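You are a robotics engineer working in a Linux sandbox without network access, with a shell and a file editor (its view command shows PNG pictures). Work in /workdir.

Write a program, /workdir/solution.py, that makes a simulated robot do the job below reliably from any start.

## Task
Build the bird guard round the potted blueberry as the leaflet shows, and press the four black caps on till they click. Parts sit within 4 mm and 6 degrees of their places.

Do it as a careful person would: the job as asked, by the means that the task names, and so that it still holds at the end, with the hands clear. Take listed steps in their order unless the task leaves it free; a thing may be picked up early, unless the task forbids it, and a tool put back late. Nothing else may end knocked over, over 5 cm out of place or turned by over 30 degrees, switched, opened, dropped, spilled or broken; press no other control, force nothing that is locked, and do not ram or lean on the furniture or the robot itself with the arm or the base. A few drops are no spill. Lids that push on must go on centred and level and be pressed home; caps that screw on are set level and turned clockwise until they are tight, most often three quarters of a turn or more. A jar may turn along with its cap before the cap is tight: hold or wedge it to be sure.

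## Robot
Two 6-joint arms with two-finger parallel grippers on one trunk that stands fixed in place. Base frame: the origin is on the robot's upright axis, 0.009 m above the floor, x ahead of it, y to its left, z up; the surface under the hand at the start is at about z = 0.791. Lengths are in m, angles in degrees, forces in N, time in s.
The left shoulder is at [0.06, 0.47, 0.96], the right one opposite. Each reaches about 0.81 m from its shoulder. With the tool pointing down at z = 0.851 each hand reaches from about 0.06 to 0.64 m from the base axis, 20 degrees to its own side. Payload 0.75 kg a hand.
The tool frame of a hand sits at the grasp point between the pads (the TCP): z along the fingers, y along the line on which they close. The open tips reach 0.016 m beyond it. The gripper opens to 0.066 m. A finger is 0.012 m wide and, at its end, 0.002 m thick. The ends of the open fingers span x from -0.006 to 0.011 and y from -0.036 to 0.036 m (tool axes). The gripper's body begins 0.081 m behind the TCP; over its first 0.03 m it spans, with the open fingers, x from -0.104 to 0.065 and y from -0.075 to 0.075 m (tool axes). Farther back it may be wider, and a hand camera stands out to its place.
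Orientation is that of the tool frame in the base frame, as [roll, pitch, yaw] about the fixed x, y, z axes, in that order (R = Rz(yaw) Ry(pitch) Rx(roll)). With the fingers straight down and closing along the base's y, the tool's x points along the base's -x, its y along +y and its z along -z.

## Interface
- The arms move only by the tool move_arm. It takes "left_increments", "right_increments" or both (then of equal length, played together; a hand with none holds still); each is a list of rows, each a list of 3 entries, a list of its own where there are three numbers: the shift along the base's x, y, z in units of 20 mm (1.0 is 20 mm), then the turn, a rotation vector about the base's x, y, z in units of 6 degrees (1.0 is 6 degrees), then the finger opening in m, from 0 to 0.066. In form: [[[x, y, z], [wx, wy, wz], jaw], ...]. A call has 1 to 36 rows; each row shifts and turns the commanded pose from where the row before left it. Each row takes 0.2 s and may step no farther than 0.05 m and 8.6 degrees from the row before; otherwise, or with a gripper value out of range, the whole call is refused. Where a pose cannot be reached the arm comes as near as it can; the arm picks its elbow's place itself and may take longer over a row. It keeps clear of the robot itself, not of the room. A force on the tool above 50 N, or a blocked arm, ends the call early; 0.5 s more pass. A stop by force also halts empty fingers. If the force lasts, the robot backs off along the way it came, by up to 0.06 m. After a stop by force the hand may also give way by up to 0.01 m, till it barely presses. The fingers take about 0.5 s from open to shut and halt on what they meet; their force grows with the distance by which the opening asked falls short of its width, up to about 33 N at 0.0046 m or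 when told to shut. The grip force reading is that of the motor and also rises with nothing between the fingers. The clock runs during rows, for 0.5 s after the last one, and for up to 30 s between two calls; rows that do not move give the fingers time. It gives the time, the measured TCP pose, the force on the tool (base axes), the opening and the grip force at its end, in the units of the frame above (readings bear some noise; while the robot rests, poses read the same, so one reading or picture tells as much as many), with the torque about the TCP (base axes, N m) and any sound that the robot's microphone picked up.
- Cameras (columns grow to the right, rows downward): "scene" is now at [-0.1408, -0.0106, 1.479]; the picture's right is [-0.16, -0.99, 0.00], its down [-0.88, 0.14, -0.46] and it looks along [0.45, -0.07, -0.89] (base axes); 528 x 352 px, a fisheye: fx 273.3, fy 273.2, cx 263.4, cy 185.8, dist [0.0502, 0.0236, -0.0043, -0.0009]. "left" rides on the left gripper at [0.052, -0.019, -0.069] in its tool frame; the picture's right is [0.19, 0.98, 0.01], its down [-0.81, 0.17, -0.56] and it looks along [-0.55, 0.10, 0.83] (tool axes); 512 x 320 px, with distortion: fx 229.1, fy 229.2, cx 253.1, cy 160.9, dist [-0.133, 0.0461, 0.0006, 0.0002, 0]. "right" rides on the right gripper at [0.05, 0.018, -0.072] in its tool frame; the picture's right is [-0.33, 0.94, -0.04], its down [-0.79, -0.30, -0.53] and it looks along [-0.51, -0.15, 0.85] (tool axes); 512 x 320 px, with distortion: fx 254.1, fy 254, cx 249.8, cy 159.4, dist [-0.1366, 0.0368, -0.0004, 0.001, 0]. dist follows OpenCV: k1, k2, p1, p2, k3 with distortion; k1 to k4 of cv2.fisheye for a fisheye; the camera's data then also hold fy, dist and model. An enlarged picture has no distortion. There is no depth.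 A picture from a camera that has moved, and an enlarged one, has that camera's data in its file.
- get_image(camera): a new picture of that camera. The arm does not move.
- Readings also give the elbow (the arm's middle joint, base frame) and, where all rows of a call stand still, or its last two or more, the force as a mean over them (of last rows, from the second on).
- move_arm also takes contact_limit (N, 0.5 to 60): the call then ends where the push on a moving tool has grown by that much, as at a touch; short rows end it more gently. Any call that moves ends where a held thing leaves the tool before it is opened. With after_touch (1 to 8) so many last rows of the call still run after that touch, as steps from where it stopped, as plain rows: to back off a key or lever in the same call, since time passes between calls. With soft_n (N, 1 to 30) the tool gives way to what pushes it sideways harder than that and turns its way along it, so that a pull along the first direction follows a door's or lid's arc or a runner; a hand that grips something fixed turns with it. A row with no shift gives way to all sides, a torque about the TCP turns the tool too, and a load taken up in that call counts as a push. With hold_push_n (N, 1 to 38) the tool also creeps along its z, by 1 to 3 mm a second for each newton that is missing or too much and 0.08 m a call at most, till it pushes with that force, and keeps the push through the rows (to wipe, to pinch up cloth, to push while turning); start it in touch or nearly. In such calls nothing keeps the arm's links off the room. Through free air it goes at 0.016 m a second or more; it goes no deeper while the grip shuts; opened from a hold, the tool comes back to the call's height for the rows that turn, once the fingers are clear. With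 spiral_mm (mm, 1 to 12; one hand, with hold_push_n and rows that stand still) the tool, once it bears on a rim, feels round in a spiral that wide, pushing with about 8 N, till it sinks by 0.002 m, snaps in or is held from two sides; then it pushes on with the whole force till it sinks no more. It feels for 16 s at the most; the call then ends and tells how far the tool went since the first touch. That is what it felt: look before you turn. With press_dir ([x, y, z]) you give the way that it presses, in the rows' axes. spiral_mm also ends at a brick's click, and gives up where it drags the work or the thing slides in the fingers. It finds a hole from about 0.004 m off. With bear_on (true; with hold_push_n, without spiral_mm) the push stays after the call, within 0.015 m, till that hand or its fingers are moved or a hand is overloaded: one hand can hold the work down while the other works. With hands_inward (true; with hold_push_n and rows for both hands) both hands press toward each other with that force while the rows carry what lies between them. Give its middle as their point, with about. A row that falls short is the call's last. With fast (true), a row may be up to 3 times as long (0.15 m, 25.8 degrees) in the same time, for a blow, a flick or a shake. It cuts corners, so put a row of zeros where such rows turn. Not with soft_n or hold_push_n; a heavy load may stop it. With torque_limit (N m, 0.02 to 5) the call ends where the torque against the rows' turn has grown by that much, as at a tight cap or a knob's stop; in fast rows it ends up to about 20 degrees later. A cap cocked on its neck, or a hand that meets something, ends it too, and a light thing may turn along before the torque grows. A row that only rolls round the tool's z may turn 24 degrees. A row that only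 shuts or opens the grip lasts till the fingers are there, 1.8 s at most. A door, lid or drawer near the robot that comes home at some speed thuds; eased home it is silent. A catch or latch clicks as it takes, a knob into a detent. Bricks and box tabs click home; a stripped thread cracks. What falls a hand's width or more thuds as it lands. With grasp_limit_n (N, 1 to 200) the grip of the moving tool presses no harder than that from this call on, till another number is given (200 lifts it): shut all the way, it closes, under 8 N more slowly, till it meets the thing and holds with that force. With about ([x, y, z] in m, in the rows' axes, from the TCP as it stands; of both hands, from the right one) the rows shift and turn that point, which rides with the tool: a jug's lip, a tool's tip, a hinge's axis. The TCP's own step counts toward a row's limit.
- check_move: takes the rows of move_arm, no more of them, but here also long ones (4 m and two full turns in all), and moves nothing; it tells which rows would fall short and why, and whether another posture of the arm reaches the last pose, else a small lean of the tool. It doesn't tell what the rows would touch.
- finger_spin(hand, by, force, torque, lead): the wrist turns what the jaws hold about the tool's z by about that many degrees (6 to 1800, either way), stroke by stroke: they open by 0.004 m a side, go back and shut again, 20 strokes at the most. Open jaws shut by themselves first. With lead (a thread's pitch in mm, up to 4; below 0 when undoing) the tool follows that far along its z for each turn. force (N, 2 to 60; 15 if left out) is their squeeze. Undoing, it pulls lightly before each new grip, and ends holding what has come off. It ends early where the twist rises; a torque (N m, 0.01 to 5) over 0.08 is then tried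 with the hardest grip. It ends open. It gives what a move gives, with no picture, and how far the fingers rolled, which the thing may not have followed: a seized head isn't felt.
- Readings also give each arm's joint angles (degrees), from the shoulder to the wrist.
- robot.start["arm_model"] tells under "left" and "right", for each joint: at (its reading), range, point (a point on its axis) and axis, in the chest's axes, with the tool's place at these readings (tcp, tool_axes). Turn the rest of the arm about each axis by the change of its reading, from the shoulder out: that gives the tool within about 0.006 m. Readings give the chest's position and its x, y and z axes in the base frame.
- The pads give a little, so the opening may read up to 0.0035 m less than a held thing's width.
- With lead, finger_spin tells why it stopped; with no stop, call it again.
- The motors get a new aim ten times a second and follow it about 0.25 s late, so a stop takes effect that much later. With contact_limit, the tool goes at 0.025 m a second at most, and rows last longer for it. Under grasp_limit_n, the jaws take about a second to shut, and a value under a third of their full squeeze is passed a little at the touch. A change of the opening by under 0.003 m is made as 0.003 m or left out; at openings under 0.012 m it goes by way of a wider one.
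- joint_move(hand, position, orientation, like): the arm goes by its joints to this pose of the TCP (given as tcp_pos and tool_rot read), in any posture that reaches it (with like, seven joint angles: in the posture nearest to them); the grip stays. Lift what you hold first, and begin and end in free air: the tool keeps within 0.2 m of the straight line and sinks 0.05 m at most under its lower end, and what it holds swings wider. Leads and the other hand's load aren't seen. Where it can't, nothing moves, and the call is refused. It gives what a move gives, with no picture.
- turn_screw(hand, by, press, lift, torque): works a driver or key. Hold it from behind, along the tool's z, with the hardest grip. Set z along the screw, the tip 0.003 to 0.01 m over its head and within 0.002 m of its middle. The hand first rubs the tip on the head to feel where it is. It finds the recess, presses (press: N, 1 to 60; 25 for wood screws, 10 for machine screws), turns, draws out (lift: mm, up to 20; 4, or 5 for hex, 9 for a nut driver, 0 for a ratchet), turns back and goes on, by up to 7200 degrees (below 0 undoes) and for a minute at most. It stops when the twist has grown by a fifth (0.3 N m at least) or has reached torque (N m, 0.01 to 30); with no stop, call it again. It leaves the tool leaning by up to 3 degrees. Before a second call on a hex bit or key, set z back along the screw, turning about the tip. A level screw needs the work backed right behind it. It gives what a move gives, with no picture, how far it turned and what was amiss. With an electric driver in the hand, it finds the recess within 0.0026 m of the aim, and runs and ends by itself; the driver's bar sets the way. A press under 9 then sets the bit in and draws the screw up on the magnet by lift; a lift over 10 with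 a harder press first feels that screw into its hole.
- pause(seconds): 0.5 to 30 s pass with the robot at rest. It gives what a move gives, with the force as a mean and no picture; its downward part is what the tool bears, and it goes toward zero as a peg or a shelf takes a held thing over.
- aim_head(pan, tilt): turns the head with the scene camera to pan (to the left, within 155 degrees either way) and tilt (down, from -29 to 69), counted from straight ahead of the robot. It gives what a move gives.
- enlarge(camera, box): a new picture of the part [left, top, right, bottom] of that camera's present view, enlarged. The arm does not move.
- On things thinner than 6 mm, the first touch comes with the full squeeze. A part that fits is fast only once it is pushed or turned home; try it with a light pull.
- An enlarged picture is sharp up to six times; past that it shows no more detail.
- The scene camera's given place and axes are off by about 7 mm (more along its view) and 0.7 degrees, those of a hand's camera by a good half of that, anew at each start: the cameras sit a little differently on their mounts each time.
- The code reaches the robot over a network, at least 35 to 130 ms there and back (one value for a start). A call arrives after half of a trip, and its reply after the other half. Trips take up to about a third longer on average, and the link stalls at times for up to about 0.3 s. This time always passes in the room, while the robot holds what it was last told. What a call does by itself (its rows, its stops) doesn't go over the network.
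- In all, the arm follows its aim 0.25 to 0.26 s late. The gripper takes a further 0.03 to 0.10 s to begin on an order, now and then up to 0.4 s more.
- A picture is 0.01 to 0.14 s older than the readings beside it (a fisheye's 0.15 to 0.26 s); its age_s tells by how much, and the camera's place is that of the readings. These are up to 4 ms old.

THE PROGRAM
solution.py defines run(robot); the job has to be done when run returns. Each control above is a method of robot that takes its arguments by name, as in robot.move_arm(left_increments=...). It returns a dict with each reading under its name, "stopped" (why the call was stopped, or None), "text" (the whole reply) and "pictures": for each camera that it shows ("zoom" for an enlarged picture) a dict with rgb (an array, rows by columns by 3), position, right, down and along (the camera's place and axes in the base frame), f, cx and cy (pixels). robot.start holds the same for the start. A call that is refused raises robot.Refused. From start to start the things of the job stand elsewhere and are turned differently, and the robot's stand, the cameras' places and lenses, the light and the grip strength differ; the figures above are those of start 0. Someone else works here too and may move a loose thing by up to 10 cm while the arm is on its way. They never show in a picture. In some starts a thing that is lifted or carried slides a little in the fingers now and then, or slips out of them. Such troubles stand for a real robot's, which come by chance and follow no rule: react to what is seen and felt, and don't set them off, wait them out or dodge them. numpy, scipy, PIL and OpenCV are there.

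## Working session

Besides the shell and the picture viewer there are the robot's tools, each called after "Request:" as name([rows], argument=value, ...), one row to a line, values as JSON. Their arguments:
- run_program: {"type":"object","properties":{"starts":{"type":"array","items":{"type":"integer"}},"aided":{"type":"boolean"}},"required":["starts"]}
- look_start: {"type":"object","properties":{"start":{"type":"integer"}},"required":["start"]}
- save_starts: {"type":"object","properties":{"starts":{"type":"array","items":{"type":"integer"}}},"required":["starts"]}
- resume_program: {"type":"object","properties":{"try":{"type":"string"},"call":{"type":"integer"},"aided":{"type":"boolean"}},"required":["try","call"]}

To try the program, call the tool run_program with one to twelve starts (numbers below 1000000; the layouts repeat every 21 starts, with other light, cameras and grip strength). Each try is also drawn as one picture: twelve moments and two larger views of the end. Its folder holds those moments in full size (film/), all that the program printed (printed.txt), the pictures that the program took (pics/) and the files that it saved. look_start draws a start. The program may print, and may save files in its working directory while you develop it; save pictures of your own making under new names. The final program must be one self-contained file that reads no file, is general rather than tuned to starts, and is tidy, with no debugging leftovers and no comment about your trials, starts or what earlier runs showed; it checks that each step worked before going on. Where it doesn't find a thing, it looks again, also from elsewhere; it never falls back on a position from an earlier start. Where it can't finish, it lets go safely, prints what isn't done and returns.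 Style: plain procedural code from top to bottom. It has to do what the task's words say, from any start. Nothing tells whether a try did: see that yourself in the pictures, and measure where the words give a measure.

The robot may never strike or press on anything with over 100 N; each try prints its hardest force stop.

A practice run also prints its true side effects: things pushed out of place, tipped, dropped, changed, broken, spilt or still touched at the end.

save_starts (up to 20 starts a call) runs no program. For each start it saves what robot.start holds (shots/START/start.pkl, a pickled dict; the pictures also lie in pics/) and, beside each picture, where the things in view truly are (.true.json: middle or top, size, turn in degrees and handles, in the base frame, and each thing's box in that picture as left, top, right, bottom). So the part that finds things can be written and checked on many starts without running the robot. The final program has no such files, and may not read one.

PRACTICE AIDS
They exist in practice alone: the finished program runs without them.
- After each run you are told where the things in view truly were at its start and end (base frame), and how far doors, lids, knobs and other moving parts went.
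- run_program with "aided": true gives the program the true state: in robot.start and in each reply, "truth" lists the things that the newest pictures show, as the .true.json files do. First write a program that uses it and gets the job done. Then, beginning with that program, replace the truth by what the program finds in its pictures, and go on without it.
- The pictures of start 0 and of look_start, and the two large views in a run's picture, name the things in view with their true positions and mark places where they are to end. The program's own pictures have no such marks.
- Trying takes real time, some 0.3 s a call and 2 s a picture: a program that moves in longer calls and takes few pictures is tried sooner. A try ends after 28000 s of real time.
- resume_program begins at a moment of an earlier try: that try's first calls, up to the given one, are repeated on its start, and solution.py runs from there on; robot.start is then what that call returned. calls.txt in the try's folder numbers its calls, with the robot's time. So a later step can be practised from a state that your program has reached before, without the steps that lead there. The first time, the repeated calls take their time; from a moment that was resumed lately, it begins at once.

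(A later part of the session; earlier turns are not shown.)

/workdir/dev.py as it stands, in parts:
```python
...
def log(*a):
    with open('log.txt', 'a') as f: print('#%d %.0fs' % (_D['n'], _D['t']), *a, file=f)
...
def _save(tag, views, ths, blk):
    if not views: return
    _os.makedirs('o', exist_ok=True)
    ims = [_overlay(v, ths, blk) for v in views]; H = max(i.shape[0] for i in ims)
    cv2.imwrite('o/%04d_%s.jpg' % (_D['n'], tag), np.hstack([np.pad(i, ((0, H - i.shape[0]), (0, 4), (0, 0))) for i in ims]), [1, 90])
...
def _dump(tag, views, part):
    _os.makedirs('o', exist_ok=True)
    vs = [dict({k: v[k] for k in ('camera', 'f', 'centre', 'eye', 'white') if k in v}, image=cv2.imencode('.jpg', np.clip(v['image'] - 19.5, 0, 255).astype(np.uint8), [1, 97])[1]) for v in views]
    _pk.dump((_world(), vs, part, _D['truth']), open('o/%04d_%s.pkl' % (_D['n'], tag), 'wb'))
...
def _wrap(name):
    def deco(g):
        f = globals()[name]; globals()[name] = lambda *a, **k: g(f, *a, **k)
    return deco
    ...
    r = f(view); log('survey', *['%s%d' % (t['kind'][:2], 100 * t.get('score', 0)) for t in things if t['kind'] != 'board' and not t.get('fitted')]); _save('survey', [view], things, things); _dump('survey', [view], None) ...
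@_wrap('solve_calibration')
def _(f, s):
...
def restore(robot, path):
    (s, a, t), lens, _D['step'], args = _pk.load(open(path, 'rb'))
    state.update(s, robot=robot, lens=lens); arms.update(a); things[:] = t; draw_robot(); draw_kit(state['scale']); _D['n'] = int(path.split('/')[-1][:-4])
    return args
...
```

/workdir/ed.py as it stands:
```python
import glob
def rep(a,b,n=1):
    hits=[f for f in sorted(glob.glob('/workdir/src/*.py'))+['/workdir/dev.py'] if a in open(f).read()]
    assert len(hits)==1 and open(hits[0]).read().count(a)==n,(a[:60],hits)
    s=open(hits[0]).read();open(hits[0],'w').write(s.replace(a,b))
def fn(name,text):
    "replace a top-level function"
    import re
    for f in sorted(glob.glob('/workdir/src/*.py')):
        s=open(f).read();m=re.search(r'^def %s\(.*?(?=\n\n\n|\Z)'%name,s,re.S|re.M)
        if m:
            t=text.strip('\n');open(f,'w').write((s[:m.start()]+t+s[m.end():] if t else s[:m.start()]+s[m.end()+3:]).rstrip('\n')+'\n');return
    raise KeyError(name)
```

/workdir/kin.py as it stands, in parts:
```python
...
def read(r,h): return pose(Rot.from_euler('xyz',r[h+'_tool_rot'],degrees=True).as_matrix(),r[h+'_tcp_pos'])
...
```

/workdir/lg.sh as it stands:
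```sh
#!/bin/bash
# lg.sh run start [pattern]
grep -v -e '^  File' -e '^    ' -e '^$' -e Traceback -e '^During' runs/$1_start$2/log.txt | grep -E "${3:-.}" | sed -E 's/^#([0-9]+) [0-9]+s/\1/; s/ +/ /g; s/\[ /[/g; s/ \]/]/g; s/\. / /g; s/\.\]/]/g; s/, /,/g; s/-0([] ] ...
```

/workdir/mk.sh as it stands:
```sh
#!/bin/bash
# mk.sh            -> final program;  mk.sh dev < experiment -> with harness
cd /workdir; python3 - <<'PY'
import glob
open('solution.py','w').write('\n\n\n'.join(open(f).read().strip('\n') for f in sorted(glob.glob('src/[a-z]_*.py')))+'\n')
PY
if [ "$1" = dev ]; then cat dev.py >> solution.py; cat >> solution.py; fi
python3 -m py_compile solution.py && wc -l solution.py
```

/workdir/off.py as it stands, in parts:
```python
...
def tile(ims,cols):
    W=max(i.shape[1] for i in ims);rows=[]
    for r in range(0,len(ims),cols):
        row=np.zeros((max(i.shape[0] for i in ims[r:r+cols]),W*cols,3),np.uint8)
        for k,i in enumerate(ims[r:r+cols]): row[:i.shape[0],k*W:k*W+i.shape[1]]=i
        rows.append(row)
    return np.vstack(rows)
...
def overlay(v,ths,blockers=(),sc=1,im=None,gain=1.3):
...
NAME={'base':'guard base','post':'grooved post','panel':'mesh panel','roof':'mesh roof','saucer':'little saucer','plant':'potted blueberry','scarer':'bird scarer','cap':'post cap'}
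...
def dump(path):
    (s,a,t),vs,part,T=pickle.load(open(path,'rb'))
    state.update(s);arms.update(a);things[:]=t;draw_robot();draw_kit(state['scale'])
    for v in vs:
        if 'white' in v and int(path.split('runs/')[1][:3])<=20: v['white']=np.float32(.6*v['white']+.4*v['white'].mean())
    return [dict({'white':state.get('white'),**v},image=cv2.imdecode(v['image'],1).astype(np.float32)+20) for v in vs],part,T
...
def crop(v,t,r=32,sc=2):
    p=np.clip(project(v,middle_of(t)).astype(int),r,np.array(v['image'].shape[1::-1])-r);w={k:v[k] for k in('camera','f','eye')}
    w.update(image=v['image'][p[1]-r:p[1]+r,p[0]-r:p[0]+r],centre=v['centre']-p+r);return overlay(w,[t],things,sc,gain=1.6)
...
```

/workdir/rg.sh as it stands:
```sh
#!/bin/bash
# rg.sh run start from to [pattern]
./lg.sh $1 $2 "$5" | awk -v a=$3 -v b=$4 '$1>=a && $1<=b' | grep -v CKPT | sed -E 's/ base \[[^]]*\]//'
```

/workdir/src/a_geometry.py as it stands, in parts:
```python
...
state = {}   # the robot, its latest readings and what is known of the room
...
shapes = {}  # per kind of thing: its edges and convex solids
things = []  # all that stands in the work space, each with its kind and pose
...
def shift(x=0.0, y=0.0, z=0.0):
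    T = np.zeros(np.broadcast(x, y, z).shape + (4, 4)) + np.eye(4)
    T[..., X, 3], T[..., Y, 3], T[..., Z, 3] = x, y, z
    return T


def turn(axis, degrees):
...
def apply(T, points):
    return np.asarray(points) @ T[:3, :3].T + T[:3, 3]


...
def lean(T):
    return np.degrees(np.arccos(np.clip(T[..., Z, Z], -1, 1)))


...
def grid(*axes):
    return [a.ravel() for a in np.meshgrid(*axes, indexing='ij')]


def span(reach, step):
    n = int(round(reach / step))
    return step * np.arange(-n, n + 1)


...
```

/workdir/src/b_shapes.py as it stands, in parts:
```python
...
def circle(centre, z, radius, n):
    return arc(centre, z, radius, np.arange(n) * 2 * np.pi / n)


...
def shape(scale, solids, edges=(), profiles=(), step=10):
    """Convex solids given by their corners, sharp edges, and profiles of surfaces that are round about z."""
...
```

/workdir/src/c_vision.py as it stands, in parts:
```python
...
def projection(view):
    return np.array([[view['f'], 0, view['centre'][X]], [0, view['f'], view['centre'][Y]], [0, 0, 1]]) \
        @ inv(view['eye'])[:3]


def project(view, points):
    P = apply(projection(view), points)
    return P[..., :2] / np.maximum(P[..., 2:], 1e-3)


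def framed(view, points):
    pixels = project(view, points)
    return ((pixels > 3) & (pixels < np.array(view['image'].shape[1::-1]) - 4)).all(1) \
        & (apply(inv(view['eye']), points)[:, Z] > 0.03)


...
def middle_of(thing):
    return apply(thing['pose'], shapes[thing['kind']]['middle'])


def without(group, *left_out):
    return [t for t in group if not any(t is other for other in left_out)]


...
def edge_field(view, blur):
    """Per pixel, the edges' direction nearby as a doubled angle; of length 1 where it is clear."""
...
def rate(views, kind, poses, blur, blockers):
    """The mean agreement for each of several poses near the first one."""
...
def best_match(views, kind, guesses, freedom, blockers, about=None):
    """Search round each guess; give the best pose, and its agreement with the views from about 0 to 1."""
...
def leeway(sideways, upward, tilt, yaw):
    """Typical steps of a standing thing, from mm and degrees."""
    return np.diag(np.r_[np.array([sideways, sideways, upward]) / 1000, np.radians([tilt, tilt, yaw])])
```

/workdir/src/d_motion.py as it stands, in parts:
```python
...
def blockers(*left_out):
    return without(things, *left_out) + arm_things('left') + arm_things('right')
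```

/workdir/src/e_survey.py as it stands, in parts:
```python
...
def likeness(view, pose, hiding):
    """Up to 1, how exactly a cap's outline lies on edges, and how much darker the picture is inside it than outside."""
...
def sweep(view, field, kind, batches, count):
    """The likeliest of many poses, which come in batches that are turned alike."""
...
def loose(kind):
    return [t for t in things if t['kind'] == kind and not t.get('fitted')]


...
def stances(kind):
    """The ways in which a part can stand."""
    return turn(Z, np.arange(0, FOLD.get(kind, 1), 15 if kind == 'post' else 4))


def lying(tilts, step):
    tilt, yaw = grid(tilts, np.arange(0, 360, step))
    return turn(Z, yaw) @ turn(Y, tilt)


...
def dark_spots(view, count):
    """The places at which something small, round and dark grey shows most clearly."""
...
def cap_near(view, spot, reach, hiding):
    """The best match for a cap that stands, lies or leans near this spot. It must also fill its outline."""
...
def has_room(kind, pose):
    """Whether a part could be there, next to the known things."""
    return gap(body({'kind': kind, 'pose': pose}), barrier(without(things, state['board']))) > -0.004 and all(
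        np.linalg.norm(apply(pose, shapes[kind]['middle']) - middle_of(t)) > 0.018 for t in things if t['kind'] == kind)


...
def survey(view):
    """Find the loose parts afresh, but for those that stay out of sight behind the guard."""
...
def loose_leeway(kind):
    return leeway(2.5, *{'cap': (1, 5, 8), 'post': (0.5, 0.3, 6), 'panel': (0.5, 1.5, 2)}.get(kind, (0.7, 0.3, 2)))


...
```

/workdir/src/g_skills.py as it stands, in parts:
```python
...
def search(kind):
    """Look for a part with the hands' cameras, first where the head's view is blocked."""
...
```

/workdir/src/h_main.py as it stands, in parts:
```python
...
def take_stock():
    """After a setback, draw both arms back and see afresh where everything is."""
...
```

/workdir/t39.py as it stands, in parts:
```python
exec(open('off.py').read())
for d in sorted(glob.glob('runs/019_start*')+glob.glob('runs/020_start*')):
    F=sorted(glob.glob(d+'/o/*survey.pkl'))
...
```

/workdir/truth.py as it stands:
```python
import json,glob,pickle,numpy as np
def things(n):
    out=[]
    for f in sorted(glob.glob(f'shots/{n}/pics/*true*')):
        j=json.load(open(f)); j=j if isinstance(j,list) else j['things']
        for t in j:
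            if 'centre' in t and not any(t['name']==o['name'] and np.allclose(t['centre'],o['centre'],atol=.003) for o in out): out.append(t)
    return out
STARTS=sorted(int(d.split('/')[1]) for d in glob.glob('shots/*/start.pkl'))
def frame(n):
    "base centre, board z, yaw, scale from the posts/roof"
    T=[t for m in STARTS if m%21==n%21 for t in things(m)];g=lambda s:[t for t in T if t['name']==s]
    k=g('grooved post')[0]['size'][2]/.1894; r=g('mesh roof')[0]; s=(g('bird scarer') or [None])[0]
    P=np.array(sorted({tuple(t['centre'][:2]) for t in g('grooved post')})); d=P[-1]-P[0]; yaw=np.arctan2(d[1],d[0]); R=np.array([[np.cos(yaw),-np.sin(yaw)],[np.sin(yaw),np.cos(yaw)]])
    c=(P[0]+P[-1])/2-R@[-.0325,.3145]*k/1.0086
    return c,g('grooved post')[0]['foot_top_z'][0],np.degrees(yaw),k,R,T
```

```bash
cd /workdir && for n in 22 49; do W=160 ./lg.sh 021 $n 'survey|SETB' | head -4; done; W=160 ./rg.sh 021 41 64 153 'plan|took|survey|!!'; cat > t41.py <<'EOF'
exec(open('off.py').read())
ims=[]
for n in (22,49):
    F=sorted(glob.glob('runs/021_start%d/o/*survey.pkl'%n))
    for f in F[:2]:
        (v,),_,T=dump(f);things[:]=without(things,*loose('cap'))
        c=np.array({22:[.683,.147,.809],49:[.26,.155,.809]}[n]);D=dark_spots(v,20);d=[np.linalg.norm(s-c) for s in D];i=int(np.argmin(d))
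        P,s=cap_near(v,D[i] if d[i]<.02 else c,.012,blockers());print(f,len(D),i,'%.3f'%d[i],'%.2f'%s,has_room('cap',P),lean(P),1000*(apply(P,shapes['cap']['middle'])-c))
        ims.append(crop(v,{'kind':'cap','pose':P},55,2))
cv2.imwrite('v/a.jpg',tile(ims,4))
EOF
python3 t41.py
```

```text
64 survey sa89 pl75 ro75 po89 po87 po83 po78 pa90 pa85 pa90 pa83 sc77 ca70 ca64
539 survey sc77 ca62
575 survey sc75
608 SETBACK no loose cap is to be found ['candidates']
64 survey sa93 pl86 ro72 po89 po80 po78 po74 pa81 pa80 pa72 pa71 sc79
473 survey sc78 ca80 ca71 ca64
572 survey sc78
605 SETBACK no loose cap is to be found ['candidates']
65 survey sa86 pl83 ro67 po84 po82 po77 po75 pa76 pa71 pa75 pa70 sc79 ca80 ca79
65 plan right seat 0.3 grip [3 -34.8 24.1] t15 [[27,28,96,7,69,-67],[33,32,88,4,45,75]]
71 took right saucer True width 2.9 13.9 [0.7 -0.1 0.1 0 -0.1 -0.2]
74 plan right seat 0.5 grip [3.2 -34 23.9] t15 [[33,33,88,3,45,76]]
93 plan right seat 0.2 grip [0 0 52.9] t56 [[46,19,128,-58,70,147],[19,37,90,73,53,-115]]
95 match plant r 0.71 [-1.6 1.5 -0.1 0 0 0] err [7.7 -1.8 0.3] lean 0.1/0
98 took right plant True width 52.6 9.6 [1.4 -0.2 0 0.2 -0.2 -0.1]
100 match plant r 0.78 [-0.1 0.1 0 -0.1 -0.1 0] err [7.6 -1.2 0.4] lean 0.3/0
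100 plan right seat 0.1 grip [1.6 -0.1 52.9] t56 [[49,33,98,-82,42,117]]
104 match plant lr 0.62 [0.1 -0.1 0 -0.1 0 0] 
112 match plant slr 0.63 [-0.5 0.1 -0.4 0.2 0.8 0] 
118 match plant slr 0.71 [0.2 0.1 0.4 -0.1 0 0] 
118 plan right seat 1.0 grip [0 0 154.6] t65 [[55,50,52,60,32,-71],[49,41,67,-73,50,94]]
124 took right post True width 21.6 32.6 [0.3 0.4 0.3 -0.2 0 -0.2]
127 plan right seat 0.4 grip [-2.4 0.1 158.7] t65 [[49,41,67,-73,50,94]]
153 plan left hand over 2.1 grip [0 0 74.8] t55 [[51,24,112,-94,37,125],[48,13,93,55,42,-75]]
runs/021_start22/o/0064_survey.pkl 20 12 0.011 0.48 True 82.70570081475596 [-11.18   5.82   0.57]
runs/021_start22/o/0539_survey.pkl 20 0 0.012 0.58 True 82.87905815442483 [-11.74   5.63   0.55]
runs/021_start49/o/0064_survey.pkl 20 19 0.086 0.83 True 82.8676703269103 [ 2.71 -1.7  -0.01]
runs/021_start49/o/0473_survey.pkl 20 17 0.032 0.84 True 83.00556434579497 [ 2.71 -1.71 -0.02]
```

View /workdir/v/a.jpg

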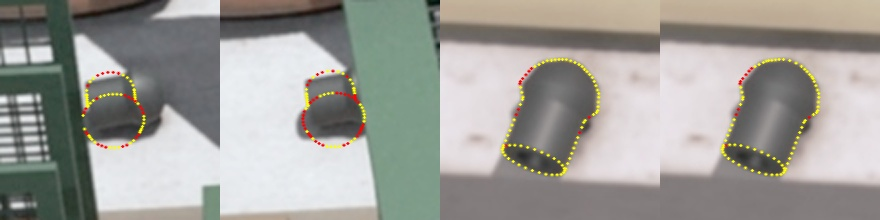

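```bash
cd /workdir && sed -n 1,47p src/c_vision.py; ls runs/021_start22/ck | sort -n | tail -3; ls runs/021_start22/pics | tail -4; ls runs/021_start22/pics | wc -l; sed -n '576,590p' runs/021_start22/calls.txt | cut -c1-150
```

```text
# ---------------------------------------------------------------- pictures

def given_pose(picture):
    T = shift(*picture['position'])
    U, _, V = np.linalg.svd(np.transpose([picture['right'], picture['down'], picture['along']]))
    T[:3, :3] = U @ V
    return T


def camera_pose(camera):
    if camera == 'scene':
        return state['head error'] @ given_pose(state['lens']['scene'])
    return tool_pose(camera) @ arms[camera]['mount']


def lens_pixels(camera, eye, points):
    """Where points fall in the camera's plain picture; those outside it are left out."""
    lens = state['lens'][camera]
    P = apply(inv(eye), points)
    P = P[(P[:, Z] > 0.02) & (np.hypot(P[:, X], P[:, Y]) < 1.7 * P[:, Z])]
    r = np.hypot(P[:, X], P[:, Y]) / P[:, Z] + 1e-9
    a = np.arctan(r) if lens.get('model') == 'fisheye' else r
    stretch = a * (1 + lens['dist'][0] * a ** 2 + lens['dist'][1] * a ** 4) / r
    pixels = lens['f'] * P[:, :2] * (stretch / P[:, Z])[:, None] + [lens['cx'], lens['cy']]
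    return pixels[((pixels > 0) & (pixels < lens['rgb'].shape[1::-1])).all(1)]


def enlarged(camera, middle, half, distance):
    """A view of part of the camera's picture, no finer than half a millimetre a pixel at that distance."""
    box = [int(v) for v in (*(middle - half), *(middle + half))]
    picture = state['robot'].enlarge(camera=camera, box=box)['pictures']['zoom']
    shrink = min(1, distance / 0.00045 / picture['f'])
    image = cv2.resize(picture['rgb'].astype(np.float32), None, fx=shrink, fy=shrink, interpolation=cv2.INTER_AREA)
    return {'camera': camera, 'image': cv2.GaussianBlur(image, (0, 0), 0.7) + 20, 'f': picture['f'] * shrink,
            'centre': (np.array([picture['cx'], picture['cy']]) + 0.5) * shrink - 0.5,
            'eye': state['head error'] @ given_pose(picture) if camera == 'scene' else camera_pose(camera)}


def snap(camera, points, margin=0.015):
    """An enlarged view of these points, or None if they lie outside the camera's picture."""
    lens, eye = state['lens'][camera], camera_pose(camera)
    pixels = lens_pixels(camera, eye, points)
    if len(pixels) < 0.15 * len(points):
        return None
    size = np.array(lens['rgb'].shape[1::-1])
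    distance = np.linalg.norm(np.mean(points, 0) - eye[:3, 3])
    half = np.minimum(np.maximum(np.ptp(pixels, axis=0) / 2 + margin * lens['f'] / distance, 40), size / 2)
546.pkl
562.pkl
567.pkl
998_zoom.json
998_zoom.png
999_zoom.json
999_zoom.png
1054
576 889.6 s enlarge
577 889.8 s enlarge
578 889.9 s enlarge
579 890.0 s enlarge
580 890.0 s enlarge
581 890.1 s enlarge
582 895.2 s move_arm
583 895.2 s enlarge
584 901.2 s move_arm
585 901.3 s enlarge
586 903.8 s move_arm
587 903.9 s enlarge
588 906.4 s move_arm
589 906.5 s enlarge
590 909.4 s move_arm
```

```bash
cd /workdir && sed -n 67,305p src/c_vision.py
```

```text
def projection(view):
    return np.array([[view['f'], 0, view['centre'][X]], [0, view['f'], view['centre'][Y]], [0, 0, 1]]) \
        @ inv(view['eye'])[:3]


def project(view, points):
    P = apply(projection(view), points)
    return P[..., :2] / np.maximum(P[..., 2:], 1e-3)


def framed(view, points):
    pixels = project(view, points)
    return ((pixels > 3) & (pixels < np.array(view['image'].shape[1::-1]) - 4)).all(1) \
        & (apply(inv(view['eye']), points)[:, Z] > 0.03)


def colours_at(view, pixels):
    return cv2.remap(view['image'], np.float32(pixels), None, cv2.INTER_LINEAR, borderMode=cv2.BORDER_REPLICATE)


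# ---------------------------------------------------------------- what a camera should see

def body(thing):
    return apply(thing['pose'], shapes[thing['kind']]['skin'])


def middle_of(thing):
    return apply(thing['pose'], shapes[thing['kind']]['middle'])


def without(group, *left_out):
    return [t for t in group if not any(t is other for other in left_out)]


def move_group(group, pose):
    """Give the first thing this pose; the others go along."""
    move = pose @ inv(group[0]['pose'])
    for thing in group:
        thing['pose'] = move @ thing['pose']


def walls(solid_things, grow=0.0):
    """The planes of all their convex solids, and where each solid's planes begin."""
    planes = [np.zeros((0, 4))]
    for thing, extra in zip(solid_things, np.broadcast_to(grow, len(solid_things))):
        back = inv(thing['pose'])
        planes += [p @ back - [0, 0, 0, extra] for p in shapes[thing['kind']]['planes']]
    return np.vstack(planes).astype(np.float32), np.cumsum([len(p) for p in planes])[:-1]


def hidden(eye, points, blockers, target=None):
    """Which points the blockers hide from the eye."""
    middle = points.mean(0)
    ray, radius = unit(middle - eye), np.linalg.norm(points - middle, axis=1).max()
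    near = [t for t in blockers if np.linalg.norm(np.cross(apply(t['pose'], shapes[t['kind']]['middle']) - eye, ray))
            < radius + shapes[t['kind']]['radius']]
    if not near:
        return np.zeros(len(points), bool)
    planes, first = walls(near, [0.003 if 'hand' in t else -0.0002 if t is target else -0.001 for t in near])
    a = planes[:, :3] @ np.float32(eye) + planes[:, 3]
    b = np.float32(points) @ planes[:, :3].T + planes[:, 3]
    crossing = a / (a - b + 1e-12)
    enter = np.maximum.reduceat(np.where(a > 0, np.where(b > 0, 2, crossing), 0), first, axis=1)
    leave = np.minimum.reduceat(np.where((a <= 0) & (b > 0), crossing, 1), first, axis=1)
    return (enter < leave).any(1)


def contour(profile, eye):
    """Edge samples along the outline of a round surface, as seen from the eye."""
    r, z = profile.T
    cosines = (r[:-1] + np.diff(r) / np.diff(z) * (eye[Z] - z[:-1])) / (np.hypot(eye[X], eye[Y]) + 1e-9)
    edges = []
    for side in (-1, 1):
        angles = np.arctan2(eye[Y], eye[X]) + side * np.arccos(np.clip(cosines, -1, 1))
        for i, a in enumerate(angles):
            if abs(cosines[i]) < 1:
                edges.append(line(*arc(0, z[i:i + 2], r[i:i + 2], np.array([a, a]))[:, :3], 0.0018))
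            n = round(abs(a - angles[i - 1]) * r[i] / 0.0018) if i else 0
            if n:
                edges.append(arc(0, z[i], r[i], np.linspace(angles[i - 1], a, 2 * n + 1)[1::2]))
    return edges


def outline(view, kind, pose, blockers=()):
    """The visible edge samples of a thing: their points and directions in its own frame."""
    eye, target = view['eye'][:3, 3], {'kind': kind, 'pose': pose}
    edges = np.vstack([shapes[kind]['edges']]
                      + [e for profile in shapes[kind]['profiles'] for e in contour(profile, apply(inv(pose), eye))])
    return edges[~hidden(eye, apply(pose, edges[:, :3]), [target, *blockers], target)]


def draw_edges(view, pose, edges):
    """Where edge samples fall in a view, their normals there, and which of them lie inside it."""
    points = apply(pose, edges[:, :3])
    pixels = project(view, points)
    normals = unit(project(view, apply(pose, edges[:, :3] + 1e-4 * edges[:, 3:])) - pixels)[:, ::-1] * [1, -1]
    return pixels, normals, framed(view, points)


# ---------------------------------------------------------------- matching shapes to pictures

def edge_field(view, blur):
    """Per pixel, the edges' direction nearby as a doubled angle; of length 1 where it is clear."""
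    if 'edges' not in view:
        image = np.log(view['image'])
        gx, gy = cv2.Scharr(image, -1, 1, 0) / 32, cv2.Scharr(image, -1, 0, 1) / 32
        mean = np.full(3, 1 / 3, np.float32)
        field = np.dstack([(gx * gx - gy * gy) @ mean, 2 * (gx * gy) @ mean, (gx * gx + gy * gy) @ mean])
        floor = max(0.012 ** 2, 6 * np.percentile(field[::3, ::3, 2], 35))
        view['edges'] = field / (field[..., 2:] + np.float32(3 * floor))
    if blur not in view:
        field = cv2.GaussianBlur(view['edges'], (0, 0), blur)
        view[blur] = field[..., :2] / (field[..., 2:] * 0.8 + 0.2)
    return view[blur]


def agreement(view, field, edges, pose, poses):
    """Summed over the edge samples, how well they lie on the field's edges, for poses turned about like pose."""
    _, n, _ = draw_edges(view, pose, edges)
    doubled = np.float32([n[:, X] ** 2 - n[:, Y] ** 2, 2 * n[:, X] * n[:, Y]]).T.ravel()
    points = np.float32(np.c_[edges[:, :3], np.ones(len(edges))].T)
    sums = []
    for part in np.array_split(poses, len(poses) // 2000 + 1):
        P = (np.float32(projection(view) @ part).reshape(-1, 4) @ points).reshape(len(part), 3, -1)
        depth = np.maximum(P[:, Z], 1e-3)
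        found = cv2.remap(field, P[:, X] / depth, P[:, Y] / depth, cv2.INTER_LINEAR)
        sums.append(found.reshape(len(part), -1) @ doubled)
    return np.concatenate(sums)


def rate(views, kind, poses, blur, blockers):
    """The mean agreement for each of several poses near the first one."""
    total, count = np.zeros(len(poses)), 0
    for view in views:
        edges = outline(view, kind, poses[0], blockers)
        edges = edges[draw_edges(view, poses[0], edges)[2]]
        if len(edges):
            total += agreement(view, edge_field(view, blur), edges, poses[0], poses)
            count += len(edges)
    return total / max(count, 25)


def scatter(poses, freedom, about, count):
    """The poses, followed by random ones near them; each row of freedom is a typical step about that point."""
    steps = chance.normal(size=(count, len(freedom))) @ freedom
    moves = shift(*(about + steps[:, :3]).T)
    moves[:, :3, :3] = Rotation.from_rotvec(steps[:, 3:]).as_matrix()
    return np.concatenate([poses, moves @ shift(*-about) @ poses[np.arange(count) % len(poses)]])


def home_in(views, kind, pose, freedom, blockers, about):
    """The pose that agrees best with the views, by a random search from coarse to fine."""
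    poses = pose[None]
    for size, blur, count, keep in ((1, 3, 1500, 40), (0.3, 2, 1000, 25), (0.12, 1, 700, 8), (0.04, 1, 300, 1)):
        poses = scatter(poses, size * freedom, about, count)
        poses = poses[np.argsort(-rate(views, kind, poses, blur, blockers))[:keep]]
    return poses[0]


def nearest_edges(view, pixels, normals, reach):
    """Along each normal: the offset to the likeliest edge within reach, and its weight."""
    offsets = span(reach + 1.5, 0.5)
    colours = 0
    for along in range(-2, 3):
        middles = pixels + along * normals[:, ::-1] * [1, -1]
        colours = colours + colours_at(view, middles[:, None] + normals[:, None] * offsets[:, None])
    slope = np.sqrt((((colours[:, 2:] - colours[:, :-2]) / colours.mean(1, keepdims=True)) ** 2).mean(2))
    a, b, c = slope[:, :-2], slope[:, 1:-1], slope[:, 2:]
    peak = (b >= a) & (b > c) & (b > 0.012)
    where = np.where(peak, offsets[2:-2] + 0.25 * (a - c) / np.minimum(a - 2 * b + c, -1e-9), 0)
    weight = np.minimum(b / 0.06, 1) * peak
    best = np.arange(len(pixels)), (weight * np.exp(-1.4 * (where / reach) ** 2)).argmax(1)
    return where[best], weight[best]


def edge_equations(view, thing, blockers, reach):
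    """For the thing's visible edge samples: place, pixels moved per metre, offset to the edge seen, and weight."""
    edges = outline(view, thing['kind'], thing['pose'], without(blockers, thing))
    pixels, normals, inside = draw_edges(view, thing['pose'], edges)
    points, pixels, normals = apply(thing['pose'], edges[inside, :3]), pixels[inside], normals[inside]
    M = projection(view)
    slope = (normals @ M[:2, :3] - (normals * pixels).sum(1)[:, None] * M[Z, :3]) / apply(M, points)[:, 2:]
    return points, slope, *(nearest_edges(view, pixels, normals, reach) if len(points) else ([], []))


def fit(views, groups, blockers, reaches=(3, 2, 2), expected=None):
    """Move rigid groups of things onto their edges. Each group comes with its typical steps.

    These count from where the groups are, or for the first from the pose in which it was expected."""
    play = np.repeat([0.0006, 0.003], 3)  # of a hand's camera
    sizes = [len(freedom) for _, freedom in groups] + [6 * (v['camera'] != 'scene') for v in views]
    slots = [slice(end - n, end) for n, end in zip(sizes, np.cumsum(sizes))]
    total = np.zeros(sum(sizes))
    if expected is not None:
        total[slots[0]] = between(expected, groups[0][0][0]['pose']) @ np.linalg.pinv(groups[0][1])
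    for reach in reaches:
        equations = [(np.zeros((0, len(total))), [], [])]
        for view, view_slot in zip(views, slots[len(groups):]):
            for (group, freedom), slot in zip(groups, slots):
                for thing in group[:1] + [t for t in group[1:] if t['kind'] in ('post', 'roof')]:
                    points, slope, miss, weight = edge_equations(view, thing, blockers, reach)
                    J = np.zeros((len(points), len(total)))
                    J[:, slot] = np.c_[slope, np.cross(points - group[0]['pose'][:3, 3], slope)] @ freedom.T
                    if view['camera'] != 'scene':
                        J[:, view_slot] = -np.c_[slope, np.cross(points - view['eye'][:3, 3], slope)] * play
                    equations.append((J, miss, weight))
        J, miss, weight = (np.concatenate(column) for column in zip(*equations))
        step = np.zeros(len(total))
        for width in np.geomspace(reach / 1.5, max(0.7, reach / 5), 6):
            w = 0.3 * weight / (1 + ((J @ step - miss) / width) ** 2) ** 2
            step = np.linalg.solve(J.T @ (J * w[:, None]) + np.eye(len(total)), J.T @ (w * miss) - total)
        total += step
        for (group, freedom), slot in zip(groups, slots):
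            move_group(group, nudge(group[0]['pose'], step[slot] @ freedom))
        for view, slot in zip(views, slots[len(groups):]):
            if view['camera'] != 'scene':
                view['eye'] = nudge(view['eye'], step[slot] * play)


def best_match(views, kind, guesses, freedom, blockers, about=None):
    """Search round each guess; give the best pose, and its agreement with the views from about 0 to 1."""
    results = []
    for guess in guesses:
        pivot = apply(guess, shapes[kind]['middle']) if about is None else about
        steps = freedom + np.c_[np.cross(freedom[:, 3:], guess[:3, 3] - pivot), np.zeros((len(freedom), 3))]
        for start, favour in ((home_in(views, kind, guess, freedom, blockers, pivot), 0), (guess, 0.02)):
            thing, copies = {'kind': kind, 'pose': start}, [dict(view) for view in views]
            fit(copies, [([thing], steps)], blockers, expected=guess)
            results.append((thing['pose'], rate(copies, kind, thing['pose'][None], 1, blockers)[0] + favour))
    return max(results, key=lambda result: result[1])


def leeway(sideways, upward, tilt, yaw):
    """Typical steps of a standing thing, from mm and degrees."""
    return np.diag(np.r_[np.array([sideways, sideways, upward]) / 1000, np.radians([tilt, tilt, yaw])])
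```

```bash
cd /workdir && python3 - <<'EOF'
from ed import *
rep("""@_wrap('solve_calibration')""","""@_wrap('find_parts')
def _(f, view, kind, *a):
    if view['camera'] != 'scene': _dump('search', [view], None)
    r = f(view, kind, *a)
    if view['camera'] != 'scene': log('search', view['camera'], kind, [(1000 * middle_of(t), t['score']) for t in loose(kind)]); _save('search', [view], things, things)
    return r
@_wrap('solve_calibration')""")
EOF
./mk.sh dev <<'EOF'
def experiment(robot):
    restore(robot,'/workdir/runs/021_start22/ck/567.pkl'); take_stock(); search('cap')
EOF
```

```text
2182 solution.py
```

Request:
resume_program(try="021_start22", call=567, aided=true)

```text
start 22: the program ran to its end; ended at 966 s after 39 calls; force stops 0; side effects: none; picture: runs/022_start22/film.png
truly, at the start (base frame, m): grooved post middle [0.557, 0.333, 0.908], turned -179.0 degrees; mesh panel middle [0.574, 0.213, 0.883], turned -85.0 degrees; grooved post middle [0.484, 0.327, 0.908], turned 95.0 degrees; mesh panel middle [0.524, 0.209, 0.883], turned -85.0 degrees; grooved post middle [0.411, 0.321, 0.908], turned 95.0 degrees; mesh panel middle [0.473, 0.205, 0.883], turned -85.0 degrees; grooved post middle [0.338, 0.316, 0.908], turned 95.0 degrees; mesh panel middle [0.422, 0.201, 0.883], turned -85.0 degrees; little saucer middle [0.376, -0.149, 0.819], turned -85.0 degrees; potted blueberry middle [0.383, -0.26, 0.887], turned -85.0 degrees; mesh roof middle [0.54, -0.248, 0.826], turned -85.0 degrees; bird scarer middle [0.55, -0.12, 0.848], turned -85.0 degrees; post cap middle [0.289, 0.04, 0.809], turned -142.0 degrees; post cap middle [0.339, 0.129, 0.822], turned 147.0 degrees; post cap middle [0.297, 0.286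, 0.822], turned -160.0 degrees; post cap middle [0.683, 0.147, 0.809], turned -180.0 degrees
truly, at the end (base frame, m): grooved post middle [0.535, 0.103, 0.914], turned -168.0 degrees; mesh panel middle [0.55, 0.03, 0.916], turned -78.0 degrees; grooved post middle [0.421, -0.071, 0.914], turned 102.0 degrees; mesh panel middle [0.492, -0.055, 0.916], turned -168.0 degrees; grooved post middle [0.392, 0.073, 0.914], turned -168.0 degrees; mesh panel middle [0.463, 0.087, 0.916], turned 12.0 degrees; grooved post middle [0.565, -0.041, 0.914], turned -78.0 degrees; mesh panel middle [0.407, 0.0, 0.916], turned -78.0 degrees; little saucer middle [0.479, 0.016, 0.824], turned 132.0 degrees; potted blueberry middle [0.476, 0.015, 0.897], turned -33.0 degrees; mesh roof middle [0.478, 0.018, 1.008], turned 12.0 degrees; bird scarer middle [0.55, -0.12, 0.848], turned -85.0 degrees; post cap middle [0.421, -0.071, 1.014], turned -49.0 degrees; post cap middle [0.535, 0.103, 1.014], turned 94.0 degrees; post cap middle [0.565, -0.041, 1.014], turned -161.0 degrees; post cap middle [0.683, 0.147, 0.809], turned -180.0 degrees
```

```bash
cd /workdir; ./lg.sh 022 22; cat > t42.py <<'EOF'
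exec(open('off.py').read())
ims=[];c=np.array([.683,.147,.809])
for f in sorted(glob.glob('runs/022_start22/o/*search.pkl')):
    (v,),_,T=dump(f)
    if not framed(v,c[None])[0]: continue
    D=dark_spots(v,20);d=[np.linalg.norm(s-c) for s in D];i=int(np.argmin(d))
    P,s=cap_near(v,D[i] if d[i]<.02 else c,.012,blockers());print(f,len(D),i,'%.3f'%d[i],'%.2f'%s,has_room('cap',P),lean(P),1000*(apply(P,shapes['cap']['middle'])-c),v['white'])
    im=overlay(v,[{'kind':'cap','pose':P},state['board']],things)
    for p in project(v,np.array(D)): cv2.circle(im,tuple(p.astype(int).tolist()),3,(255,0,0),-1)
    ims.append(im)
cv2.imwrite('v/a.jpg',tile(ims,2))
EOF
python3 t42.py
```

```text
575 survey sc75
583 search right cap []
585 search left cap []
587 search left cap []
589 search right cap []
591 search left cap []
593 search left cap []
595 search right cap []
597 search left cap []
599 search right cap []
601 search right cap []
602 !! None ["right hand out of reach,approached as far as the arm can: row 35 (row 35: the arm would meet the robot's body; short by 0.025 m and 7.0 
604 search left cap []
606 search left cap []Traceback (most recent call last):
  File "/workdir/t42.py", line 6, in <module>
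    D=dark_spots(v,20);d=[np.linalg.norm(s-c) for s in D];i=int(np.argmin(d))
                                                                ~~~~~~~~~^^^
    return _wrapfunc(a, 'argmin', axis=axis, out=out, **kwds)
    return _wrapit(obj, method, *args, **kwds)
    result = getattr(arr, method)(*args, **kwds)
ValueError: attempt to get argmin of an empty sequence
```

View /workdir/v/a.jpg

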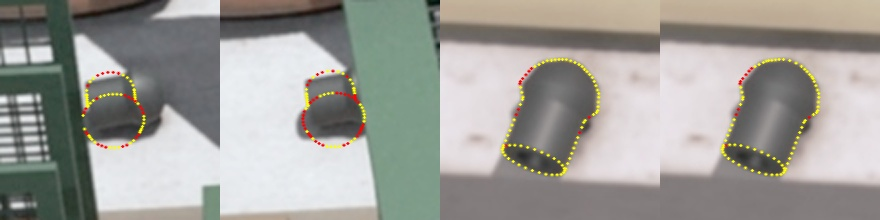

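```bash
cd /workdir && sed -i 's/D=dark_spots(v,20);d=/D=dark_spots(v,20) or [c+1];d=/' t42.py && python3 t42.py
```

```text
runs/022_start22/o/0583_search.pkl 1 0 1.732 0.63 True 82.9508715896094 [-4.87 -0.97  0.3 ] [271.56 267.79 264.12]
runs/022_start22/o/0585_search.pkl 1 0 1.732 0.53 True 82.97893258346986 [-0.32  2.26  0.43] [249.19 244.96 238.06]
runs/022_start22/o/0587_search.pkl 1 0 1.732 0.05 True 83.0 [-0.55  5.2   0.45] [246.07 240.89 234.23]
runs/022_start22/o/0589_search.pkl 1 0 1.732 0.43 True 82.99803716040937 [11.22  6.78  0.31] [277.73 264.82 260.71]
runs/022_start22/o/0593_search.pkl 1 0 1.732 0.07 True 83.0 [-12.3    8.33   0.46] [251.06 247.4  240.66]
runs/022_start22/o/0595_search.pkl 1 0 1.732 -0.03 True 0.0 [16.89 36.58 -3.24] [246.62 237.46 234.28]
runs/022_start22/o/0604_search.pkl 1 0 1.732 0.53 True 82.88250551740832 [ 0.94 -0.55  0.39] [240.03 234.61 228.99]
```

View /workdir/v/a.jpg

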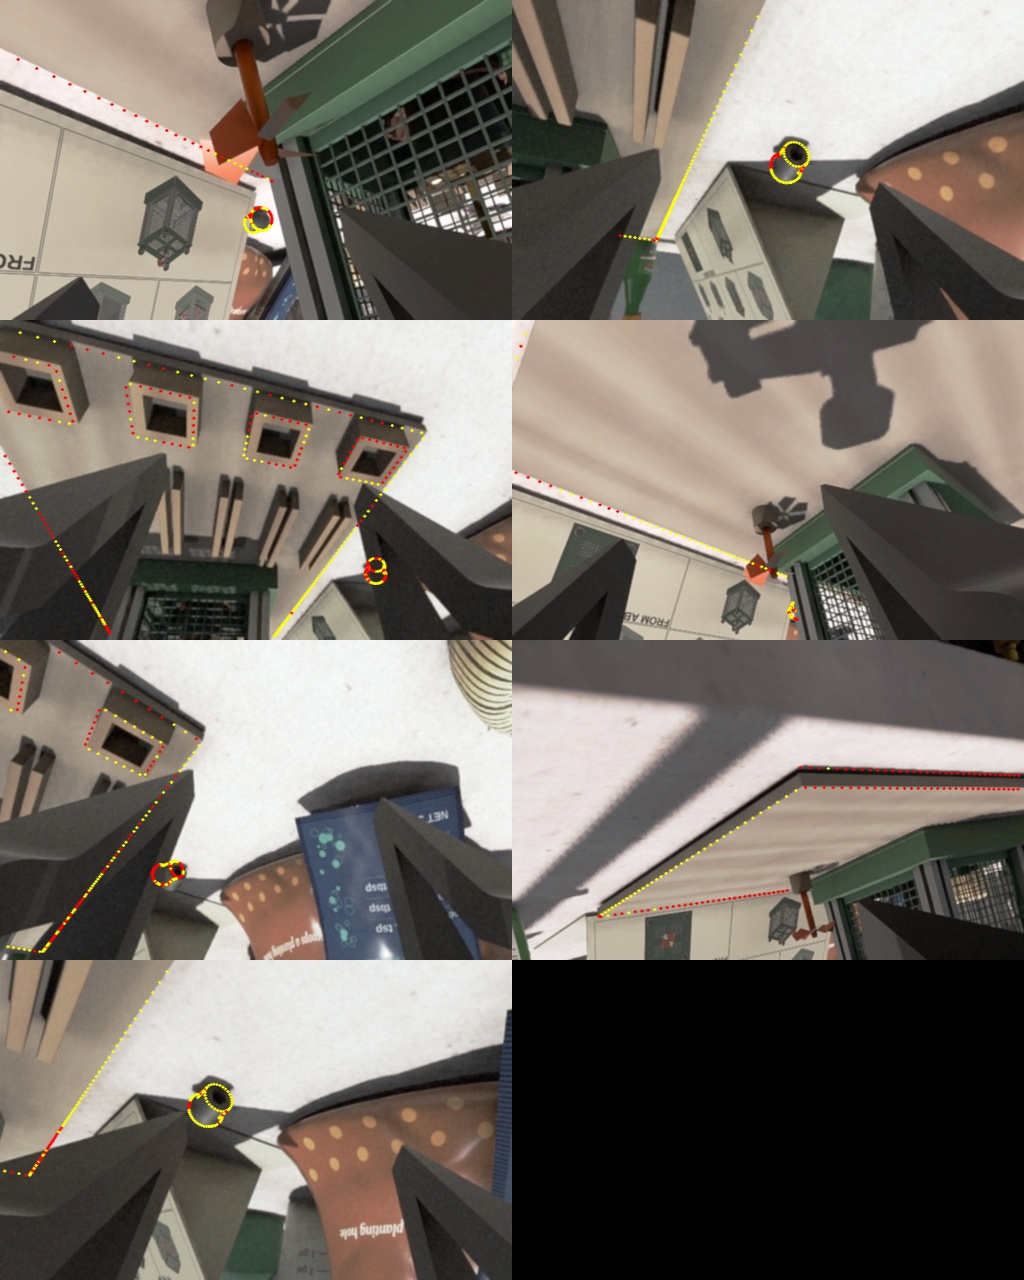

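```bash
cd /workdir && python3 - <<'EOF'
from ed import *
fn('silhouette','''
def silhouette(view, group):
    mask = np.zeros(view['image'].shape[:2], np.uint8)
    for thing in group:
        for corners in shapes[thing['kind']]['corners']:
            P = apply(projection(view) @ thing['pose'], corners)
            if P[:, Z].min() > 0.005:
                cv2.fillConvexPoly(mask, cv2.convexHull(np.int32((P[:, :2] / P[:, 2:]).round())), 1)
    return mask
''')
EOF
cat > t42.py <<'EOF'
exec(open('off.py').read())
ims=[];c=np.array([.683,.147,.809])
(w,),_,T=dump('runs/022_start22/o/0575_survey.pkl')
for f in sorted(glob.glob('runs/022_start22/o/*search.pkl')):
    (v,),_,T=dump(f);D=dark_spots(v,20);s=''
    for d in D:
        P,sc=cap_near(v,d,.012,blockers());P2,s2=best_match([v,w],'cap',[P],loose_leeway('cap'),blockers());ok=np.linalg.norm(d-c)<.025
        s+=' %s%d/%d'%('*'*int(ok),100*sc,100*s2)
        if ok: 
            ims+=[crop(v,{'kind':'cap','pose':P},32,4),crop(w,{'kind':'cap','pose':P2},32,4)];print('like',likeness(v,P,blockers()),rate([v],'cap',P[None],1,blockers()))
    print(f[-15:-11],s)
cv2.imwrite('v/a.jpg',tile(ims,4))
EOF
python3 t42.py
```

```text
like 0.649841378052801 [0.57]
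0583  47/23 *63/30 59/27 47/29 44/31 45/23 31/23 39/24
like 0.5425437125930573 [0.52]
0585  37/8 36/27 48/17 63/45 51/17 63/45 32/23 17/18 42/24 29/8 35/1 44/34 4/3 43/11 *54/50 44/19 48/22 44/17 57/40 48/25
0587  57/28 55/41 60/20 58/37 40/24 54/18 31/24 30/12 36/12 47/17 44/14 27/26 47/14 19/12 46/19 32/29 41/18 3/2 19/23 33/11
0589  52/28 38/21 52/-6 40/22 49/30 21/12 59/37 61/32 45/32 43/17 37/32 22/14 16/17
0591  39/10 56/37 43/32 36/9 40/25 47/9 33/14 47/14 32/12 34/10
like 0.5133806086291128 [0.35]
0593  49/19 43/33 23/19 48/18 *45/15 45/13 55/36 49/24 40/28
0595  32/13 38/13 33/18 43/14 36/13 31/12 33/20 33/7 35/10 31/16 34/10 48/32 32/14 52/39 38/22 42/21 46/16 40/21 28/17 53/17
0597  33/20 42/14 41/14 32/29 40/20 43/14 39/16 44/18 69/23 61/22 54/23 46/30
0599  45/17 33/16 55/21 44/31 41/12 42/8 41/6 35/13 40/20 63/31 43/25 38/23 35/8 9/7 39/19 29/9
0601  47/47 49/25 37/9 38/27 46/18 49/36 49/29 40/10 40/11 19/20
0604  46/29 18/3 38/23 20/12 40/29 47/20 54/30 27/-2 43/20
0606  22/5 29/20 25/25 51/59 41/21 7/-9 37/16 29/37 34/29 40/28 35/32 19/22 33/20 14/-3 39/23 19/16
```

View /workdir/v/a.jpg

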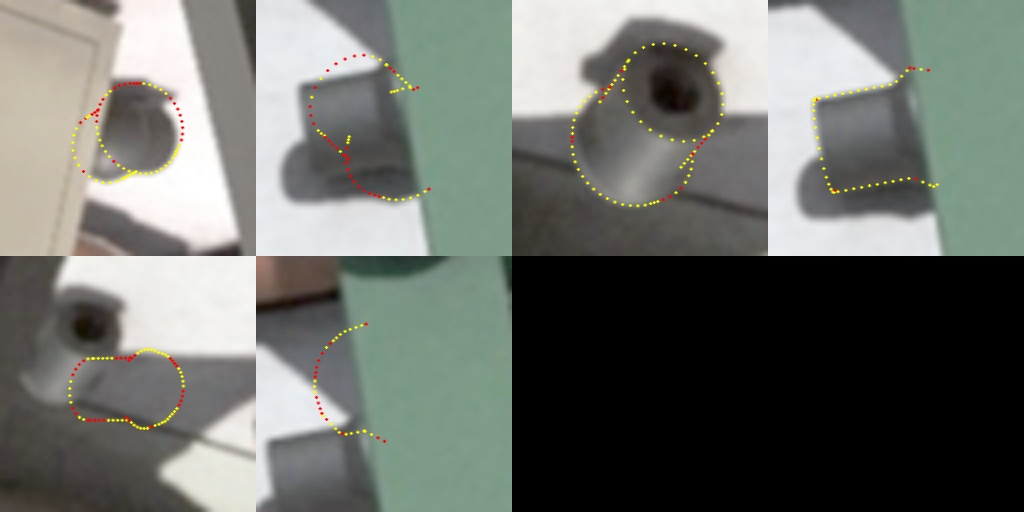

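```bash
cd /workdir && cat > t43.py <<'EOF'
"collect cap candidates: every fitted pose at every spot"
exec(open('off.py').read())
D=sorted(glob.glob('runs/019_start*')+glob.glob('runs/02[01]_start*'));F=[]
for d in D:
    S=sorted(glob.glob(d+'/o/*survey.pkl'));F+=S[:1]+[f for f in S if int(f[-15:-11])>400][:1]
F+=sorted(glob.glob('runs/022_start22/o/*search.pkl'))
out={}
for f in F[int(sys.argv[1])::2]:
    (v,),_,T=dump(f);things[:]=without(things,*loose('cap'));hiding=blockers()
    G=[middle_of(t)-min((u['centre'] for u in T if u['name']==NAME['post']),key=lambda c:np.linalg.norm(middle_of(t)-c),default=middle_of(t)) for t in things if t['kind']=='post']
    G=[g for g in G if np.linalg.norm(g)<.02];g=np.mean(G,0) if G else np.zeros(3)
    C=[]
    for u in T:
        if u['name']=='post cap' and u['centre'][2]<.9 and not any(np.linalg.norm(u['centre']+g-c[0])<.004 for c in C): C.append((u['centre']+g,u['tilt'],u['yaw']))
    if 'search' in f: C=[(np.array([.683,.147,.809]),84,-180)]*int(framed(v,np.array([[.683,.147,.809]]))[0])
    R=[];middle=shapes['cap']['middle'];DS=dark_spots(v,24)
    for i,spot in enumerate(DS+[c[0] for c in C]):
        spots=shift(*spot)@shift(*grid(span(.015,.0015),span(.015,.0015)))
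        for k,(family,count) in enumerate(((stances('cap'),1),(lying([83],12),6),(lying([62,108],12),4),(turn(Y,[180]),1))):
            for guess in sweep(v,edge_field(v,1),'cap',(spots@s@shift(*-middle) for s in family),count):
                R.append((i if i<len(DS) else -1,k,*best_match([v],'cap',[guess],leeway(1,.3,2,5),hiding)))
    out[f]=(C,DS,R);print(f,len(R),flush=True)
pickle.dump(out,open('capset%s.pkl'%sys.argv[1],'wb'))
EOF
nohup python3 t43.py 0 >/tmp/c0.txt 2>&1 &
nohup python3 t43.py 1 >/tmp/c1.txt 2>&1 &
cd /workdir; python3 - <<'EOF'
exec(open('off.py').read())
ims=[]
for f in ('runs/021_start41/o/0065_survey','runs/021_start41/o/0317_survey',sorted(glob.glob('runs/021_start41/o/*survey.pkl'))[-1][:-4],'runs/021_start34/o/0455_survey'):
    (v,),_,T=dump(f+'.pkl');im=cv2.imread(f+'.jpg');p=project(v,apply(state['board']['pose'],[0,.2 if '41' in f[:17] else .33,.03])).astype(int)
    ims.append(im[p[1]-200:p[1]+200,p[0]-250:p[0]+250])
cv2.imwrite('v/a.jpg',tile(ims,2))
EOF
```

```text
(no output)
```

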